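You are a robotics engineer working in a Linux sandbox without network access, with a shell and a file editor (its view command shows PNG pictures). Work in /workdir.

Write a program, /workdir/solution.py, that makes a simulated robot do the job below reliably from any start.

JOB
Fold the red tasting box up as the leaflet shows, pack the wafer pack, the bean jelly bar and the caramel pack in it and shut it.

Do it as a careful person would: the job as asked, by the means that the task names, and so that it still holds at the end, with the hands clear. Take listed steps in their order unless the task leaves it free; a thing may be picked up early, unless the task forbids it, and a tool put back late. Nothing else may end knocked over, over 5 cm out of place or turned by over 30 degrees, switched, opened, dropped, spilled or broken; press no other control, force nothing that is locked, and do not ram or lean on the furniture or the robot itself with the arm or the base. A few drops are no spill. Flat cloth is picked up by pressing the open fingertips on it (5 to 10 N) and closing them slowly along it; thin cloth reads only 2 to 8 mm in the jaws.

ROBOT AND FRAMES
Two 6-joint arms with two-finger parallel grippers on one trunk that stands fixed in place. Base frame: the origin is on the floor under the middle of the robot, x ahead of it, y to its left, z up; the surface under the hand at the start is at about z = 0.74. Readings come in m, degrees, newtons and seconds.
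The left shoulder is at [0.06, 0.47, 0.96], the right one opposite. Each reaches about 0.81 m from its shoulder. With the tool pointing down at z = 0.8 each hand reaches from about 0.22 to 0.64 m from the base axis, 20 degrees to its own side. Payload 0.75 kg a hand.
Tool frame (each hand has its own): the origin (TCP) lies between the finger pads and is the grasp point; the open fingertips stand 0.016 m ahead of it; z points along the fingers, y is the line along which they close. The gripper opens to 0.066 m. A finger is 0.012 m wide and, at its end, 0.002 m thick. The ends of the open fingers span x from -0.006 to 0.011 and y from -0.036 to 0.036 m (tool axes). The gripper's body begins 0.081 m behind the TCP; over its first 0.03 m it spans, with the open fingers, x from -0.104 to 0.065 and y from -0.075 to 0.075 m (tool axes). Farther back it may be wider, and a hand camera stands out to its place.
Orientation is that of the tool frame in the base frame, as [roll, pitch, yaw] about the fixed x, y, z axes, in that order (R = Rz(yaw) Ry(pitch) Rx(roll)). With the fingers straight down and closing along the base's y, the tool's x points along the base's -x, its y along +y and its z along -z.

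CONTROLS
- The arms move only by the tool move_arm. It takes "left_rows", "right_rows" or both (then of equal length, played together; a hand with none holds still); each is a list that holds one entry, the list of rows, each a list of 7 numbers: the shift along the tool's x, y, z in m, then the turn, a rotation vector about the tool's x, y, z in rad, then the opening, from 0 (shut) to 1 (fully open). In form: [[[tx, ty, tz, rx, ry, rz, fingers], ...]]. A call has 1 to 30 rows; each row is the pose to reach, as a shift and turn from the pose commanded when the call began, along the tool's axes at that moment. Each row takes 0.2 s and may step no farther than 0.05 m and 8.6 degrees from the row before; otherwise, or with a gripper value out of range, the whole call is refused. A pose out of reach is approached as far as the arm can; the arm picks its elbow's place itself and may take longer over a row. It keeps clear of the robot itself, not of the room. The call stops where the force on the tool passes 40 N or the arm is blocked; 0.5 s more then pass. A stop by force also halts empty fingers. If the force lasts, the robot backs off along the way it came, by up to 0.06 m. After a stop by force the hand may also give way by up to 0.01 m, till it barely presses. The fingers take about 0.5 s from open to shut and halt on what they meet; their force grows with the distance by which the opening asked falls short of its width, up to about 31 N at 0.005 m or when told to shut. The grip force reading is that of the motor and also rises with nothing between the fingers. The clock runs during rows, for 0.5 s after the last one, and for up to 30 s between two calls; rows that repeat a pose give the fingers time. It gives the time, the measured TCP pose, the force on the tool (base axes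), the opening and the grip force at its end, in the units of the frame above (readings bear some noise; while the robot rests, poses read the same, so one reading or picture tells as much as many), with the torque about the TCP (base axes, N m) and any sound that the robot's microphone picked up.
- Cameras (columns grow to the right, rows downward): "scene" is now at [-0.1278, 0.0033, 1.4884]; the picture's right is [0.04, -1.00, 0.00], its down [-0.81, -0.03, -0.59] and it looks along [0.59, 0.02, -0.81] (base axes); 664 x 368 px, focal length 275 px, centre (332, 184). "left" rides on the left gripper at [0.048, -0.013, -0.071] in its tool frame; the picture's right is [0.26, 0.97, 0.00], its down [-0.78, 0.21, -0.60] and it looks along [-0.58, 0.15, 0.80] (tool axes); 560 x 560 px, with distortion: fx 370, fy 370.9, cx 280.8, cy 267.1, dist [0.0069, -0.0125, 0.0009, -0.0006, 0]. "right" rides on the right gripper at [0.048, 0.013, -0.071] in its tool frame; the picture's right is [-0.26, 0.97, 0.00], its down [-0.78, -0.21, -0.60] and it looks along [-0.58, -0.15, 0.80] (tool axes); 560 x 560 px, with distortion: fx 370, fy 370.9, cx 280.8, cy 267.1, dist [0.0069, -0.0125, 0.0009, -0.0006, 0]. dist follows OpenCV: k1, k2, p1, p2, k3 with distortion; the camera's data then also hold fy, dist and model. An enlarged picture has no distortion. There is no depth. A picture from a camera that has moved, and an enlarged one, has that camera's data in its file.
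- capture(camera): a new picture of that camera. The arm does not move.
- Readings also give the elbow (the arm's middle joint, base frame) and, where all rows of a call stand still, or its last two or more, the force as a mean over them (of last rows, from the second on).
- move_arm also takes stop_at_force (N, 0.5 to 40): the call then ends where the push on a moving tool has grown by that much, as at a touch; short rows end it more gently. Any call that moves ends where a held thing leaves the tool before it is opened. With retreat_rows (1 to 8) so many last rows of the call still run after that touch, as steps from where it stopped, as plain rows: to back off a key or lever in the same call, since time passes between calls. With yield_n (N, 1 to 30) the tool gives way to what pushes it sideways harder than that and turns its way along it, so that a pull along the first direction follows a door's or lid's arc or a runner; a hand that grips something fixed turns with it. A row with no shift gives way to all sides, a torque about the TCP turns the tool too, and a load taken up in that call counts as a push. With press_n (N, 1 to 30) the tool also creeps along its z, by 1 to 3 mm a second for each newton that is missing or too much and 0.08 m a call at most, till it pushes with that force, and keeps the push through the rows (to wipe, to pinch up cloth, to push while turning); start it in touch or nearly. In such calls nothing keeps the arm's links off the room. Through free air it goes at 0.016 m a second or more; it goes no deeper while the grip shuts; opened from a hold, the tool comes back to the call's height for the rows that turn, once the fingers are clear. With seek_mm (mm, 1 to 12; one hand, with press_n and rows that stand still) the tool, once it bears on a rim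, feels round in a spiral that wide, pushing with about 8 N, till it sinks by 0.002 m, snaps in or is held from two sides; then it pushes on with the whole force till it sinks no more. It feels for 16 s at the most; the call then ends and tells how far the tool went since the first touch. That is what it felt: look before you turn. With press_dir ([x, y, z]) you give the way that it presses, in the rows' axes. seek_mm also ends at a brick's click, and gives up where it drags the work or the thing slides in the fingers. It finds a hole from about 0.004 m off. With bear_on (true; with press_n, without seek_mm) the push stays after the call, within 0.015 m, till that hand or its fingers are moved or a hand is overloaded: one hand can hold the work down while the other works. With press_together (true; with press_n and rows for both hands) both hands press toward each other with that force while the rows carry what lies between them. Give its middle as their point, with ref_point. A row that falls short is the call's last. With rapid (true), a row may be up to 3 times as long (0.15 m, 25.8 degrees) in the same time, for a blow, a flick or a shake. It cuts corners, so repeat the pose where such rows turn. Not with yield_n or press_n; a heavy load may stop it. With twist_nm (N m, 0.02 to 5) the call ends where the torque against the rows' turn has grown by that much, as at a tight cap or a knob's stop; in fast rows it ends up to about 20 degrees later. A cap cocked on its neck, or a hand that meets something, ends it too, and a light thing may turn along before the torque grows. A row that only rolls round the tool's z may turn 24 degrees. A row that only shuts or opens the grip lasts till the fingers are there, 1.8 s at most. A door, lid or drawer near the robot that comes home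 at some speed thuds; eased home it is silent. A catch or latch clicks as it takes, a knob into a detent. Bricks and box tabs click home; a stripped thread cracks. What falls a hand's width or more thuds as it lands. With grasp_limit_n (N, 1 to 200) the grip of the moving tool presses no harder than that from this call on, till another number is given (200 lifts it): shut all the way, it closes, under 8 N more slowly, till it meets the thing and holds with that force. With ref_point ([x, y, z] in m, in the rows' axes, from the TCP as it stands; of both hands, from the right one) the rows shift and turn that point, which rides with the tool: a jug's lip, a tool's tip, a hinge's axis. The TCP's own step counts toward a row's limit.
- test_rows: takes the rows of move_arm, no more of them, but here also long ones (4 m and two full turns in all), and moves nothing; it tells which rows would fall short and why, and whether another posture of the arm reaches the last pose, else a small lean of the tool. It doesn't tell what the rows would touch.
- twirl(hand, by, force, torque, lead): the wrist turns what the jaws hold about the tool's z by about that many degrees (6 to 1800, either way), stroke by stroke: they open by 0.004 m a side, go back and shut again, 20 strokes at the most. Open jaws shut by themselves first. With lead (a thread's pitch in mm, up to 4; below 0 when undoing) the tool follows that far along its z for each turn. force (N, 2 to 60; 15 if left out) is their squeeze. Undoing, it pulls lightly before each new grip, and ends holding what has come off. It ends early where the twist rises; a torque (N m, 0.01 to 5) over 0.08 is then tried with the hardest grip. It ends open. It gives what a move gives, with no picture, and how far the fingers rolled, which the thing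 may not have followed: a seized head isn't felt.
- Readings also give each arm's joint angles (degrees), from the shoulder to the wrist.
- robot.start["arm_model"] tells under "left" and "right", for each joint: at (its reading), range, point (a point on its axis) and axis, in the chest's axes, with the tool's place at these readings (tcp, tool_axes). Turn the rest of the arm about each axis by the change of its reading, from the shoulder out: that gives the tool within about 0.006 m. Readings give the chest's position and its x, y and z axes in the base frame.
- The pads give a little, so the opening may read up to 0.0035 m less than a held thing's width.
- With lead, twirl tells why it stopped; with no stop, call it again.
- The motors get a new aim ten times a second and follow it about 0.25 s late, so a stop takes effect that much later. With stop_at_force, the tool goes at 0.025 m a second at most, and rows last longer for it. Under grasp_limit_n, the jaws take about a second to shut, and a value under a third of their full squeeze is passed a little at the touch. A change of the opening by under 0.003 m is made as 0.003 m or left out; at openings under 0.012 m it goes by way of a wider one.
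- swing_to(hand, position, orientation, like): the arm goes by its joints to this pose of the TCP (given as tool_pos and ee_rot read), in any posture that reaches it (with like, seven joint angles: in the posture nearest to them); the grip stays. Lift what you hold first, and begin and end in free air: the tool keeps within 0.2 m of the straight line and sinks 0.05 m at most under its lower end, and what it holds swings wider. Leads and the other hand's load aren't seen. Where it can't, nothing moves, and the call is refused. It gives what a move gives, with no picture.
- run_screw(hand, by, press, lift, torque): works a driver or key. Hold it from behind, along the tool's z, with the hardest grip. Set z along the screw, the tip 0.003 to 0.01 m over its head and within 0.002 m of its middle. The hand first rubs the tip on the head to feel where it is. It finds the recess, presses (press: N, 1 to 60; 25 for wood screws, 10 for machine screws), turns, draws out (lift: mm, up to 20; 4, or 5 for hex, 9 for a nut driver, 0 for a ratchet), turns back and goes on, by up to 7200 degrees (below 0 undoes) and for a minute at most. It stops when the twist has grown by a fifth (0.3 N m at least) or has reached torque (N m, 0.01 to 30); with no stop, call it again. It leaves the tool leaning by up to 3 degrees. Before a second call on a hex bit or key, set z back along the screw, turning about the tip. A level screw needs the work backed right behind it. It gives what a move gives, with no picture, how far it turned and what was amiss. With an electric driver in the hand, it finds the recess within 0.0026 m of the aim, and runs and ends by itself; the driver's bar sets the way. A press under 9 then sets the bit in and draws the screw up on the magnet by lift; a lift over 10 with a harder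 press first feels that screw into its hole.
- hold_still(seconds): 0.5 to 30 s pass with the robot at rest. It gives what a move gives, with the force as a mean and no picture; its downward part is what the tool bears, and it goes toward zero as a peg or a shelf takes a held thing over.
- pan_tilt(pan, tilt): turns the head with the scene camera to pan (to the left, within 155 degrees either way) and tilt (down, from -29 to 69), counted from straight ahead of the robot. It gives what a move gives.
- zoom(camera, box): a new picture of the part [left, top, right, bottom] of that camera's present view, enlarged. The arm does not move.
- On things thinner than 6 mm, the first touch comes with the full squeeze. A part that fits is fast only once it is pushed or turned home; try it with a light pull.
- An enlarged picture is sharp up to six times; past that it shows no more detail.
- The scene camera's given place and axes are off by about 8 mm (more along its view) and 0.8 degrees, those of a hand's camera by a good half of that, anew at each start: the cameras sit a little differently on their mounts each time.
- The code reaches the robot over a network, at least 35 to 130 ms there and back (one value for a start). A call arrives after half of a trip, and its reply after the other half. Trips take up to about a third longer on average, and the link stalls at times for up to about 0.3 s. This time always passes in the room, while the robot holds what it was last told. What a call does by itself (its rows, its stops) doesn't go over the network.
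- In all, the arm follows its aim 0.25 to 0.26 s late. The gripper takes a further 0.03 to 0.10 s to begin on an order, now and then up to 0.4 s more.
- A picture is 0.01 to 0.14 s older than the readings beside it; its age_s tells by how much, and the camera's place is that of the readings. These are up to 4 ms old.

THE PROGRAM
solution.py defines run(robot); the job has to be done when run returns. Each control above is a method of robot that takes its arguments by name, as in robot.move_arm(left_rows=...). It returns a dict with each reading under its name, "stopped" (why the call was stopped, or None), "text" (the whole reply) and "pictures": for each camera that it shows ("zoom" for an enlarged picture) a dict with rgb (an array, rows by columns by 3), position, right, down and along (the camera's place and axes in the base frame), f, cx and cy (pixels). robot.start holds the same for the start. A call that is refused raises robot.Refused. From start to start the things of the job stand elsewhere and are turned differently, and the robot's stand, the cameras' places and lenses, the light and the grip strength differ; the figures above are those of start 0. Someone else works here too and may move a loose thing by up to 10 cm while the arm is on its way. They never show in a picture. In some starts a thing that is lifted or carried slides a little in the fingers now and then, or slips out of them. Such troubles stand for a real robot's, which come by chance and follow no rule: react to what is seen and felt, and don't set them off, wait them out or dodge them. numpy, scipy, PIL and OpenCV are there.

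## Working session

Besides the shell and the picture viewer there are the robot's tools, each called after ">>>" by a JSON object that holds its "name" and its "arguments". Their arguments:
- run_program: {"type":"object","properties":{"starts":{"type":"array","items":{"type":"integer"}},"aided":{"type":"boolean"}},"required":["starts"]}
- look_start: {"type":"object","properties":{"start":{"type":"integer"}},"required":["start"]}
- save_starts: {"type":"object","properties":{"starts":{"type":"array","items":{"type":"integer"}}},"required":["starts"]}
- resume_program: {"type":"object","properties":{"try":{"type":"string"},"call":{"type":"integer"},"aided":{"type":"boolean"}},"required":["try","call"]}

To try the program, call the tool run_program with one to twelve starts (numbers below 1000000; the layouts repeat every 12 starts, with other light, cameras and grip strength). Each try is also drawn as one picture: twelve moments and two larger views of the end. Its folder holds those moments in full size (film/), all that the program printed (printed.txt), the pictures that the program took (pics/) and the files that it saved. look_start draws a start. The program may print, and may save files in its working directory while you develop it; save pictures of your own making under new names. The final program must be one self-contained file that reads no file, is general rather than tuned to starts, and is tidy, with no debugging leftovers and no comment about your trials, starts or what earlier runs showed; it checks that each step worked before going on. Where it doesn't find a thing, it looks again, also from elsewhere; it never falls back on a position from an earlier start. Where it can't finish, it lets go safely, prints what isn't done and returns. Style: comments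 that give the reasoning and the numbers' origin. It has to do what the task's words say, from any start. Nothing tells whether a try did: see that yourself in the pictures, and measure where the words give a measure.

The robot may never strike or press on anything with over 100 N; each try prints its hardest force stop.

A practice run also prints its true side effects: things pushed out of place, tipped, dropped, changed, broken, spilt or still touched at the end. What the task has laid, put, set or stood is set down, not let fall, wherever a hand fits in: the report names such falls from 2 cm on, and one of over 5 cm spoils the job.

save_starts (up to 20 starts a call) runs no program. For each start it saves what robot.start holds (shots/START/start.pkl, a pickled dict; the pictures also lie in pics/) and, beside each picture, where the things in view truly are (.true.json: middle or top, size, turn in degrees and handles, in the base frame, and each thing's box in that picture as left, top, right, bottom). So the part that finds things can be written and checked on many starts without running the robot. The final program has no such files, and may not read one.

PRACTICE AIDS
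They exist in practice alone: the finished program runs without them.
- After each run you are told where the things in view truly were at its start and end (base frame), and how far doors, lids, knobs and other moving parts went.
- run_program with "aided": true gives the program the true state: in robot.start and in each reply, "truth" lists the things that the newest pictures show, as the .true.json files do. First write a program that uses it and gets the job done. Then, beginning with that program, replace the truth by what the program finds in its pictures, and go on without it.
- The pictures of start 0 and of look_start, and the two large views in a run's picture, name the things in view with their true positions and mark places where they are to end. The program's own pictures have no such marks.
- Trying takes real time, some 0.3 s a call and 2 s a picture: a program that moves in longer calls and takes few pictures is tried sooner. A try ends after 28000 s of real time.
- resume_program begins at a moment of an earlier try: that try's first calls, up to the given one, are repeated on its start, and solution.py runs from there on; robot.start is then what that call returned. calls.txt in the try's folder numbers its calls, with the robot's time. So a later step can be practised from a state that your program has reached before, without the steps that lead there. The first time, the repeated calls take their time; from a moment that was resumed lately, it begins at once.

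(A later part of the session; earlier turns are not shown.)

```bash
cd /workdir && ls && wc -l src/* && cat mk2
```

```text
__pycache__
cal1.py
cal2.pkl
cal2.py
cal3.py
cal4.py
dev
dry.py
dry2.py
dump.py
dv.py
geo.py
hv.py
lag.py
lag2.py
lag3.py
lag4.py
mk
mk2
mont.py
ov.py
pics
rect.npy
rect.py
runs
shots
solution.py
src
start0
sv.py
top.py
   70 src/00_head.py
  284 src/10_arm.py
   92 src/20_box.py
  413 src/30_sight.py
  121 src/40_calib.py
  175 src/45_bench.py
  353 src/50_fold.py
   74 src/60_pack.py
   84 src/70_run.py
 1666 total
#!/usr/bin/env python3
"""mk2 final | mk2 [stages=a-b] [resume=RUN:CALL] [extra.py ...]"""
import sys,glob,pickle,py_compile
a=sys.argv[1:]; src=''.join(open(f).read() for f in sorted(glob.glob('/workdir/src/*.py')))
if a!=['final']:
    src+=''.join(open('/workdir/dev/'+f).read() for f in ['truth.py','spy.py'])
    for x in a:
        if x.startswith('stages='): src+=f"ONLY={tuple(map(int,x[7:].split('-')))}\n"
        elif x.startswith('resume='):
            run,n=x[7:].split(':'); M=pickle.load(open(glob.glob(f'/workdir/runs/{run}*')[0]+'/marks.pkl','rb'))
            src+=f"RESUME={dict(M[int(n)],n=int(n))}\n"
        else: src+=open('/workdir/dev/'+x).read()
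open('/workdir/solution.py','w').write(src); py_compile.compile('/workdir/solution.py',doraise=True); print(src.count('\n'),'lines')
```

```bash
cd /workdir && cat src/00_head* src/10_arm*
```

```text
"""Fold the red tasting box from its flat blank, pack three sweets in it and shut it.

The hands lie up to 25 mm from their readings, so they are first calibrated on the
blank itself, whose outline is known. After that every step is the same loop: park
the hands, measure the box's place and creases in the scene camera, act, measure
again, and repeat the step if it has not taken.

Lengths are in metres in the base frame and in millimetres in the box's frame.
Angles are in degrees, joint angles in radians, forces in newtons.
"""
import copy
import re
from dataclasses import dataclass, field, replace

import cv2
import numpy as np
from scipy import ndimage
from scipy.optimize import least_squares
from scipy.spatial.transform import Rotation

X, Y, Z = np.eye(3)
MM = 0.001
TABLE = 0.740
HANDS = ("left", "right")


class Hitch(Exception):
    """A step cannot go on: the hands withdraw, and it is tried again after a new look."""


class GiveUp(Exception):
    """The job cannot be finished."""


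# ---------------------------------------------------------------- geometry

def unit(v):
    return np.asarray(v, float) / np.linalg.norm(v)


def rotation(vector):
    return cv2.Rodrigues(np.asarray(vector, float))[0]


def rotation_vector(R):
    return Rotation.from_matrix(R).as_rotvec()


def turned(axis, degrees):
    return rotation(np.asarray(axis) * np.radians(degrees))


def toward(a, b, degrees):
    """The direction a, swung by that angle toward the direction b at right angles to it."""
    return a * np.cos(np.radians(degrees)) + b * np.sin(np.radians(degrees))


def tool(z, y):
    """The tool's orientation with the fingers along z, closing as nearly as may be along y."""
    z = unit(z)
    y = unit(y - z * (y @ z))
    return np.column_stack([np.cross(y, z), y, z])


def steps(start, end, by):
    """Crease angles on the way from start to end, at most `by` degrees apart."""
    n = 1 + int(max(abs(end[k] - start[k]) for k in end) / by)
    return [{k: start[k] + (end[k] - start[k]) * (i + 1) / n for k in end} for i in range(n)]


# ---------------------------------------------------------------- arms

# Link lengths, joint ranges and signs are those of robot.start["arm_model"].
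SHOULDER = {"left": np.array([0.06, 0.47, 0.96]), "right": np.array([0.06, -0.47, 0.96])}
JOINT_SIGN = {"left": np.array([-1, 1, 1, -1, 1, -1]), "right": np.ones(6)}
UPPER_ARM, ELBOW_OFFSET, FOREARM, WRIST_TO_TCP = 0.30594, np.radians(11.31), 0.300, 0.1997
# Poses keep 3 degrees inside the ranges (and the elbow bent), which leaves room to push.
JOINT_LOW = np.radians([-172, -101, 24, -172, 0, -172])
JOINT_HIGH = np.radians([172, 67, 175, 172, 123, 172])
JOINT_SPARE = np.radians(2.8)
WRIST_TO_TOOL = np.array([[0, 0, 1.0], [0, 1, 0], [-1, 0, 0]])
TIP = 0.016         # the fingertips stand this far ahead of the TCP
FULL_GAP = 0.066
# The joints are springs with dry friction. Both are measured from how far the readings
# trail the commands; the commands are advanced by as much, and by the wanted load.
JOINT_FRICTION = np.radians([0.2, 0.68, 0.44, 0.12, 0.12, 0.18])
JOINT_STIFFNESS = np.array([78, 215, 205, 50, 75, 13.0])    # N m per radian
# Here the hands are out of the scene camera's view and above a raised lid.
PARKING = {"left": np.array([0.30, 0.47, 1.0]), "right": np.array([0.30, -0.45, 1.0])}


def forward(hand, q):
    """The TCP, the tool's axes, and a point and the direction of each joint's axis."""
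    shoulder = SHOULDER[hand]
    waist = rotation(Z * q[0])
    elbow = shoulder + UPPER_ARM * waist @ rotation(Y * (q[1] + ELBOW_OFFSET)) @ Z
    forearm = waist @ rotation(Y * (q[1] + q[2] - np.pi / 2))
    wrist = elbow + FOREARM * forearm[:, 0]
    rolled = forearm @ rotation(X * q[3])
    flange = rolled @ rotation(Y * q[4]) @ rotation(X * q[5])
    points = np.array([shoulder, shoulder, elbow, wrist, wrist, wrist])
    axes = np.array([Z, waist[:, 1], waist[:, 1], forearm[:, 0], rolled[:, 1], flange[:, 0]])
    return wrist + WRIST_TO_TCP * flange[:, 0], flange @ WRIST_TO_TOOL, points, axes


def inverse(hand, p, R):
    """The joint angles for a pose, elbow up; None if the arm is too short."""
    wrist = p - WRIST_TO_TCP * R[:, 2] - SHOULDER[hand]
    radius, distance = np.hypot(*wrist[:2]), np.linalg.norm(wrist)
    cosine = (UPPER_ARM ** 2 + distance ** 2 - FOREARM ** 2) / (2 * UPPER_ARM * distance)
    if abs(cosine) > 1:
        return None
    waist = np.arctan2(wrist[1], wrist[0])
    upper = np.arctan2(radius, wrist[2]) - np.arccos(cosine)
    pitch = np.arctan2(UPPER_ARM * np.cos(upper) - wrist[2], radius - UPPER_ARM * np.sin(upper))
    M = (rotation(Z * waist) @ rotation(Y * pitch)).T @ R @ WRIST_TO_TOOL.T
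    shoulder = upper - ELBOW_OFFSET
    return np.array([waist, shoulder, pitch - shoulder + np.pi / 2, np.arctan2(M[1, 0], -M[2, 0]),
                     np.arccos(np.clip(M[0, 0], -1, 1)), np.arctan2(M[0, 1], M[0, 2])])


def sag(hand, q):
    """How far each joint sinks under the arm's own weight (factors fitted to the readings)."""
    _, R, points, axes = forward(hand, q)
    gripper = 0.55 * R[:, 2] - 0.12 * R[:, 0]
    levers = [0 * Z, 2.55 * (points[3] - points[1]) + 0.15 * gripper,
              1.5 * (points[3] - points[2]) + 0.15 * gripper, 1.1 * gripper, 0.9 * gripper, 0.1 * R[:, 0]]
    return np.radians(np.sum(axes * np.cross(levers, -Z), axis=1))


def true_pose(hand, q, errors):
    """The tool's pose at these readings, given joint offsets and the shift and turn of the base."""
    p, R = forward(hand, q + errors[:6])[:2]
    base = rotation(errors[9:12])
    return SHOULDER[hand] + base @ (p - SHOULDER[hand]) + errors[6:9], base @ R


@dataclass
class Pose:
    """A hand's true pose and opening, and the force that it is to exert.

    The force acts at the tip of the finger on the tool's +y or -y side, or midway (side 0).
    """
    p: np.ndarray
    R: np.ndarray
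    gap: float
    side: float = 0
    force: np.ndarray = field(default_factory=lambda: np.zeros(3))

    @classmethod
    def with_tip(cls, tip, R, gap, side=0):
        return cls(tip - TIP * R[:, 2] - side * gap / 2 * R[:, 1], R, gap, side)

    def moved(self, shift):
        return replace(self, p=self.p + shift)

    def backed(self, distance):
        return self.moved(-distance * self.R[:, 2])

    def opened(self, gap):
        return replace(self, gap=gap)

    def pushing(self, force):
        return replace(self, force=force * np.ones(3))

    def rows_to(self, end, step, turn):
        """The number of rows to `end`, of at most `step` metres and `turn` degrees each."""
        angle = np.degrees(np.linalg.norm(rotation_vector(self.R.T @ end.R)))
        return 1 + int(max(np.linalg.norm(end.p - self.p) / step, angle / turn))

    def blend(self, end, share):
        def mix(a, b):
            return a + (b - a) * share
        R = self.R @ rotation(share * rotation_vector(self.R.T @ end.R))
        return Pose(mix(self.p, end.p), R, mix(self.gap, end.gap), mix(self.side, end.side),
                    mix(self.force, end.force))


class Arm:
    """Turns true poses into the commands that take one soft arm there."""

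    def __init__(self, hand):
        self.hand = hand
        self.errors = np.zeros(12)

    def restart(self, read, gap):
        """Take the pose that is read as the one commanded, as the robot does after a stop."""
        self.command = Pose(*read, gap)
        self.q = inverse(self.hand, *read)
        self.goal = Pose(*true_pose(self.hand, self.q, self.errors), gap)
        self.friction, self.load, self.trim = np.zeros((3, 6))

    def joints_for(self, pose):
        """Readings for this pose. Just out of reach, the hand leans back about its fingertips."""
        shoulder, base = SHOULDER[self.hand], rotation(self.errors[9:12])
        tip = shoulder + base.T @ (pose.p + TIP * pose.R[:, 2] - self.errors[6:9] - shoulder)
        axis = unit(np.cross(pose.R[:, 2], tip - shoulder))
        for lean in np.arange(0, 30, 0.5):
            R = base.T @ turned(axis, lean) @ pose.R
            q = inverse(self.hand, tip - TIP * R[:, 2], R)
            if q is not None:
                q = q - self.errors[:6]
                # At the end of its range the hand's roll may fall a few degrees short.
                q[5] = np.clip(q[5], JOINT_LOW[5], JOINT_HIGH[5])
                if np.all(q >= JOINT_LOW) and np.all(q <= JOINT_HIGH):
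                    return q
        raise Hitch(f"the {self.hand} hand cannot reach {np.round(pose.p, 2)}")

    def aim(self, pose):
        """The joint command for the next pose on the way."""
        q = self.joints_for(pose)
        p, R, points, axes = forward(self.hand, q)
        tip = p + TIP * R[:, 2] + pose.side * pose.gap / 2 * R[:, 1]
        load = np.cross(axes, tip - points) @ pose.force / JOINT_STIFFNESS
        # Friction turns round with the joint's motion, or with the change of its load.
        for change in (4 * (q - self.q), 2 * (load - self.load)):
            self.friction = np.clip(self.friction + change, -JOINT_FRICTION, JOINT_FRICTION)
        self.q, self.load, self.goal = q, load, pose
        command = q - sag(self.hand, q) + self.friction + self.trim + load
        return np.clip(command, JOINT_LOW - JOINT_SPARE, JOINT_HIGH + JOINT_SPARE)


class Rig:
    """Both arms, moved in true poses."""

    def __init__(self, robot):
        self.robot = robot
        self.reply = robot.start
        self.clicks = 0
        self.arms = {hand: Arm(hand) for hand in HANDS}
        self.restart()

    def restart(self, hands=HANDS):
        for hand in hands:
            self.arms[hand].restart(self.read(hand), self.width(hand))

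    def call(self, control, **arguments):
        try:
            reply = getattr(self.robot, control)(**arguments)
        except self.robot.Refused as refusal:
            raise Hitch(f"{control} was refused: {refusal}") from None
        if "left_tool_pos" in reply:
            self.reply = reply
        self.clicks += str(reply.get("heard")).count("click")
        return reply

    def read(self, hand):
        angles = self.reply[hand + "_ee_rot"]
        return (np.array(self.reply[hand + "_tool_pos"]),
                Rotation.from_euler("xyz", angles, degrees=True).as_matrix())

    def joints(self, hand):
        return inverse(hand, *self.read(hand))

    def width(self, hand):
        return self.reply[hand + "_grip_width"]

    def grip_force(self, hand):
        return self.reply[hand + "_gripper_force"]

    def goal(self, hand):
        return self.arms[hand].goal

    def wait(self, seconds):
        self.call("hold_still", seconds=seconds)

    def swing(self, hand, pose):
        """Go to a pose in free air by the joints; the opening stays."""
        arm = self.arms[hand]
        arm.trim = np.zeros(6)
        try:
            q = arm.aim(pose.opened(arm.goal.gap))
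            arm.command = Pose(*forward(hand, q)[:2], arm.goal.gap)
            angles = Rotation.from_matrix(arm.command.R).as_euler("xyz", degrees=True)
            # The readings list seven joints, of which the third is fixed.
            like = np.insert(np.degrees(q * JOINT_SIGN[hand]), 2, 0)
            reply = self.call("swing_to", hand=hand, position=arm.command.p.tolist(),
                              orientation=angles.tolist(), like=like.tolist())
            if reply["stopped"]:
                raise Hitch(reply["stopped"])
        except Hitch:
            self.restart([hand])
            raise

    def move(self, left=None, right=None, step=0.025, turn=6.0, **options):
        """Take one or both hands through lists of poses (of equal length), in straight lines."""
        paths = {hand: path for hand, path in zip(HANDS, (left, right)) if path}
        saved = copy.deepcopy(self.arms)
        try:
            commands = self.plan(paths, step, turn)
        except Hitch:
            self.arms = saved
            raise
        for first in range(0, len(commands), 30):
            self.send({hand: [row[i] for row in commands[first:first + 30]] for i, hand in enumerate(paths)}, options)

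    def send(self, commands, options):
        rows, starts = {}, {hand: self.arms[hand].command for hand in commands}
        for hand, start in starts.items():
            rows[hand + "_rows"] = [[[*(start.R.T @ (c.p - start.p)).tolist(),
                                      *rotation_vector(start.R.T @ c.R).tolist(),
                                      float(np.clip(c.gap / FULL_GAP, 0, 1))] for c in commands[hand]]]
            self.arms[hand].command = commands[hand][-1]
        reply = self.call("move_arm", **rows, **options)
        short = re.search(r"row (\d+): ([^;)]*)", " ".join(reply[key] for key in reply if "out of reach" in key))
        if reply["stopped"] or short:
            self.restart(commands)
            if not reply["stopped"]:
                # The call has ended between that row and the one before.
                for hand, start in starts.items():
                    before, after = [start, *commands[hand]][int(short[1]) - 1:][:2]
                    self.arms[hand].command = before.blend(after, 0.5)
            raise Hitch(reply["stopped"] or short[2])

    def plan(self, paths, step, turn):
        arms = [self.arms[hand] for hand in paths]
        commands = [[arm.command for arm in arms]]
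        for ends in zip(*paths.values()):
            starts = [arm.goal for arm in arms]
            n = max(a.rows_to(b, step, turn) for a, b in zip(starts, ends))
            for i in range(1, n + 1):
                poses = [a.blend(b, i / n) for a, b in zip(starts, ends)]
                last = commands[-1]
                row = [Pose(*forward(arm.hand, arm.aim(pose))[:2], pose.gap) for arm, pose in zip(arms, poses)]
                # A row may step by 0.05 m and 8.6 degrees, with the advance for the load.
                m = max(a.rows_to(b, 0.048, 8.4) for a, b in zip(last, row))
                commands += [[a.blend(b, j / m) for a, b in zip(last, row)] for j in range(1, m + 1)]
        return commands[1:]

    def move_hand(self, hand, *path, **options):
        self.move(**{hand: path}, **options)

    def settle(self, hand):
        """Add what an unloaded arm still lacks of its goal to the commands that follow."""
        arm = self.arms[hand]
        arm.trim = np.clip(arm.trim + arm.q - self.joints(hand), -0.03, 0.03)

    def overhead(self, hand, pose, height):
        """A pose at that height above the given one, drawn toward the shoulder to be in reach."""
        inward = unit((SHOULDER[hand] - pose.p) * [1, 1, 0])
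        return pose.moved(0.03 * inward + max(0, height - pose.p[2]) * Z).pushing(0)

    def is_parked(self, hand):
        return np.linalg.norm(self.goal(hand).p - PARKING[hand]) < 0.01

    def park(self, hand, height=0.89):
        """Rise above the box, then swing to the parking place."""
        pose = self.goal(hand)
        if not self.is_parked(hand):
            if pose.p[2] < height - 0.005:
                self.move_hand(hand, self.overhead(hand, pose, height), step=0.03)
            self.swing(hand, Pose(PARKING[hand], tool(-Z, Y), pose.gap))
```

```bash
cd /workdir && cat src/20_box* src/45_bench*
```

```text
# ---------------------------------------------------------------- the box

# The blank's cutting pattern, measured on rectified pictures. Its frame has the origin in
# the middle of the floor, v toward the lid and u across; "near" is the side at -u.
def symmetric(half):
    return half + mirrored(half)


def mirrored(outline):
    return [(-u, v) for u, v in outline[::-1]]


HALF_CARD = 1.5     # the card is 3 mm thick
SIDE = [(91.5, -78.2), (140.8, -78.2), (140.8, 78.2), (91.5, 78.2)]
BACK_EAR = [(95, 78.2), (138.8, 78.2), (138.8, 113.3), (129, 133.3), (95, 133.3)]
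FRONT_EAR = [(95, -78.2), (95, -137.8), (129, -137.8), (138.8, -118.5), (138.8, -78.2)]
WING = [(87.1, 136.7), (94.6, 138), (103.5, 143.3), (111.6, 152.7), (120.5, 166.7), (128, 181),
        (128, 260.3), (87.1, 276.3)]
INNER_WALL = [(32.5, -183.8), (34.5, -186.6), (66.5, -186.6), (68.5, -183.8), (86.5, -183.8), (89, -137.5)]
SLOT = [(32, -77.7), (69, -77.7), (69, -72.7), (32, -72.7)]
# name: the panel that it hangs on, a point on the crease, the axis it folds about, its outline
PANELS = {
    "floor": (None, None, None, symmetric([(91.5, -81.5), (91.5, 81.5)])),
    "near side": ("floor", (-91.5, 0), Y, mirrored(SIDE)),
    "far side": ("floor", (91.5, 0), -Y, SIDE),
    "near back ear": ("near side", (0, 78.2), X, mirrored(BACK_EAR)),
    "far back ear": ("far side", (0, 78.2), X, BACK_EAR),
    "near front ear": ("near side", (0, -78.2), -X, mirrored(FRONT_EAR)),
    "far front ear": ("far side", (0, -78.2), -X, FRONT_EAR),
    "front": ("floor", (0, -81.5), -X, symmetric([(93, -130.6), (93, -81.5)])),
    "rim": ("front", (0, -130.6), -X, symmetric([(89.3, -137.5), (89.3, -130.6)])),
    "inner": ("rim", (0, -137.5), -X, symmetric(INNER_WALL)),
    "back": ("floor", (0, 81.5), X, symmetric([(92, 81.5), (92, 130.6)])),
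    "lid": ("back", (0, 130.6), X, symmetric([(87.4, 130.6), (87.4, 283.6)])),
    "near wing": ("lid", (-87.1, 0), Y, mirrored(WING)),
    "far wing": ("lid", (87.1, 0), -Y, WING),
    "flap": ("lid", (0, 283.6), X, symmetric([(82.3, 283.6), (70.6, 324)])),
}
CREASES = list(PANELS)[1:]


def at_rest(bent_to):
    """The angle that a crease springs back to: it yields at 12 degrees and, held for some
    seconds, keeps 63 % of the rest. An upright wall has to be bent to about 145 degrees."""
    return max(0.0, 0.63 * (bent_to - 12))


class Box:
    """The floor's pose and the angle of each crease (0 is flat)."""

    def __init__(self, x, y, yaw, angles=None):
        self.p = np.array([x, y, TABLE + HALF_CARD * MM])
        self.R = turned(Z, yaw)
        self.angles = dict(angles or dict.fromkeys(CREASES, 0.0))

    @property
    def place(self):
        return np.array([*self.p[:2], np.degrees(np.arctan2(self.R[1, 0], self.R[0, 0]))])

    def __getitem__(self, crease):
        return self.angles[crease]

    def folded(self, angles):
        other = copy.copy(self)
        other.angles = {**self.angles, **angles}
        return other

    def tilted(self, degrees):
        """The box tipped up about the foot of its front wall."""
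        other, foot, turn = self.folded({}), self.at(0, -82, -HALF_CARD), turned(self.R[:, 0], degrees)
        other.R, other.p = turn @ self.R, foot + turn @ (self.p - foot)
        return other

    def frames(self):
        """For each panel, the turn and shift that take its place in the pattern to the room."""
        frames = {"floor": (self.R, self.p)}
        for name in CREASES:
            parent, point, axis, _ = PANELS[name]
            R, p = frames[parent]
            fold, pivot = turned(axis, self.angles[name]), np.array([*point, 0]) * MM
            frames[name] = (R @ fold, p + R @ (pivot - fold @ pivot))
        return frames

    def at(self, u, v, height=0.0, panel="floor"):
        R, p = self.frames()[panel]
        return p + R @ np.array([u, v, height]) * MM

    def distance_to(self, other):
        """How far the front or the end of the lid is from its place in the other box."""
        return max(np.linalg.norm(self.at(0, v) - other.at(0, v)) for v in (-100, 250))


# ---------------------------------------------------------------- ways of touching the box

OTHER = {"left": "right", "right": "left"}
# The four long edges of a finger, in mm from the middle of its tip: x, away from the other finger, z.
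FINGER = np.vstack([np.linspace((6 * x, tip, 0), (22 * x, root, -51), 52)
                    for x in (-1, 1) for tip, root in ((0, 5), (2.5, 27))])


def pressing(box, u, v, camera, lean=0, gap=0.05, height=HALF_CARD):
    """Both fingertips set down on the box. The hand leans away from its camera's side."""
    z = toward(-Z, camera, lean)
    tip = box.at(u, v, height + 6 * np.sin(np.radians(abs(lean))))
    return Pose.with_tip(tip, tool(z, np.cross(z, camera)), gap)


def against(pose, side, box, panel):
    """The pose, shifted square to a panel until one finger touches the panel's outer face."""
    R, p = box.frames()[panel]
    tip = pose.p + TIP * pose.R[:, 2] + side * pose.gap / 2 * pose.R[:, 1]
    _, v, height = ((tip + FINGER * [1, side, 1] @ pose.R.T * MM - p) @ R / MM).T
    extent = np.array(PANELS[panel][3])[:, 1]
    over = (v > extent.min()) & (v < extent.max())
    return pose.moved(-(height[over].max() + HALF_CARD) * MM * R[:, 2])


@dataclass
class Pinch:
    """A grip that rides with a panel: its point (mm), the fingers' direction and their closing line."""
    panel: str
    point: tuple
    into: np.ndarray
    across: np.ndarray

    def at(self, box, gap=0.0):
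        R = box.frames()[self.panel][0]
        return Pose(box.at(*self.point, self.panel), tool(R @ self.into, R @ self.across), gap)


class Pad:
    """The pad of one open finger, set against a panel's free edge to push the panel up.

    The hand is tilted by 6 degrees, so that the idle finger is clear of the card.
    """

    def __init__(self, box, panel, point, direction, camera, lean=0):
        self.box, self.panel, self.point, self.direction = box, panel, point, direction
        self.outward = box.R @ direction
        self.side = np.sign(np.cross(Z, self.outward) @ camera)
        self.down = toward(-Z, -self.outward, 6)
        self.R = tool(toward(self.down, camera, lean), self.side * toward(self.outward, -Z, 6))

    def edge(self, angles):
        """The edge's lower corner, the direction from the crease to it, and the panel's normal."""
        box = self.box.folded(angles)
        R = box.frames()[self.panel][0]
        return box.at(*self.point, -HALF_CARD, self.panel), R @ self.direction, R[:, 2]

    def slope(self, angles):
        along = self.edge(angles)[1]
        return (np.degrees(np.arctan2(along[2], along @ self.outward)) + 45) % 360 - 45

    def force(self, angles, lengthwise, square):
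        _, along, normal = self.edge(angles)
        return square * normal - lengthwise * along

    def at(self, angles, out=0, up=0):
        """The finger reaches 12 mm past the edge, or down to the table."""
        corner, along, _ = self.edge(angles)
        slope, table = self.slope(angles), TABLE + 0.005 * abs(self.R[2, 0])
        tip = corner + self.down * min(0.012, corner[2] - table) if slope < 84 else corner - 0.012 * along
        # The jaws narrow as the panel comes over, to stay clear of the other hand.
        gap = np.interp(slope, (50, 110), (0.045, 0.014))
        return Pose.with_tip(tip + (out * self.outward + up * Z) * MM, self.R, gap, self.side)

    def carried(self, start, angles, turn):
        """The finger stays on the edge as it met it at the start, and turns by that many degrees."""
        pose, turn = self.at(start), turned(np.cross(self.outward, Z), turn)
        return replace(pose, p=self.edge(angles)[0] + turn @ (pose.p - self.edge(start)[0]), R=turn @ pose.R)


class Bench:
    """The robot, what it knows of the box, and the moves that all steps share."""

    def __init__(self, rig, eye, box):
        self.rig, self.eye = rig, eye
        self.box = self.expected = box

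    def clear_height(self):
        """The TCP's height for travel: over the walls, or over the lid once that is raised."""
        return 1.0 if max(self.box["back"], self.expected["back"]) > 15 else 0.89

    def expect(self, angles):
        self.expected = self.box.folded(angles)

    def look(self):
        """Park the hands and measure the box. It may be as expected, as it was, or between."""
        for hand in HANDS:
            self.rig.park(hand, self.clear_height())
        creases = [name for name in CREASES if self.expected[name] != self.box[name]]
        guesses = [self.expected] if self.expected is self.box else [self.expected, self.box]
        self.box = self.expected = self.eye.measure(guesses, creases)

    def withdraw(self):
        """Let go of everything and back the fingers out, whatever they were doing."""
        for hand in HANDS:
            for _ in range(3):
                try:
                    if not self.rig.is_parked(hand):
                        self.release(hand, max(self.rig.width(hand) + 0.008, 0.02))
                    break
                except Hitch:
                    continue

    def attempt(self, step, *arguments):
        try:
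            step(self, *arguments)
        except Hitch as hitch:
            print(f"{step.__name__}: {hitch}; looking again")
            self.withdraw()
        self.look()

    def enter(self, check=True, **poses):
        """Bring parked hands to poses just short of the box, and see that it is still there."""
        height = self.clear_height()
        for hand, pose in poses.items():
            self.rig.swing(hand, self.rig.overhead(hand, pose, height))
        paths = {hand: [pose.moved(max(0, height - 0.04 - pose.p[2]) * Z), pose] for hand, pose in poses.items()}
        self.rig.move(**paths, step=0.03, grasp_limit_n=200)
        if check and self.eye.has_moved(self.eye.box_view, lambda view: view.redness() > 0.5):
            raise Hitch("the box has been moved")
        for hand in poses:
            self.rig.settle(hand)

    def enter_holding(self, hand, pose, holder, force):
        """Bring one hand to a pose, and hold the box down with the other."""
        self.enter(**{OTHER[hand]: holder.moved(0.006 * Z), hand: pose})
        self.press(OTHER[hand], holder, force)

    def press(self, hand, pose, force):
        self.rig.move_hand(hand, *(pose.pushing(-share * force * Z) for share in (0, 0.5, 1)), step=0.008)

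    def unpress(self, hand):
        pose = self.rig.goal(hand).pushing(0)
        self.rig.move_hand(hand, pose, pose.moved(0.02 * Z), pose.moved(0.07 * Z), step=0.03)

    def braced(self, hand, path, **options):
        """Move one hand while the one that holds the box leans against its push.

        The table's friction takes about half of that push; the soft arm has to take the rest.
        """
        holder = self.rig.goal(OTHER[hand])
        counter = [holder.pushing(holder.force * Z - 0.55 * pose.force * (X + Y)) for pose in path]
        self.rig.move(**{hand: path, OTHER[hand]: counter}, **options)

    def grip(self, hand, pose, force=200):
        self.rig.move_hand(hand, pose)
        self.rig.move_hand(hand, pose.opened(0), grasp_limit_n=force)
        # Pinched card reads 1.8 mm, shut fingers 0.
        if self.rig.width(hand) < 0.0008:
            raise Hitch(f"the {hand} hand has missed its grip")

    def release(self, hand, gap=0.035, back=0.04):
        pose = self.rig.goal(hand).pushing(0)
        self.rig.move_hand(hand, pose, pose.opened(gap), pose.opened(gap).backed(back))

    def bend(self, hand, pinch, box, start, top, rest, seconds, by=12):
        """Bend a pinched panel, hold it while the crease sets, and ease it back to its rest.

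        A panel that snaps back, or is pushed back, loses much of its set.
        """
        self.rig.move_hand(hand, *(pinch.at(box.folded(a)) for a in steps(start, top, by)), turn=8)
        self.rig.wait(seconds)
        self.rig.move_hand(hand, *(pinch.at(box.folded(a)) for a in steps(top, rest, by)), turn=8)
```

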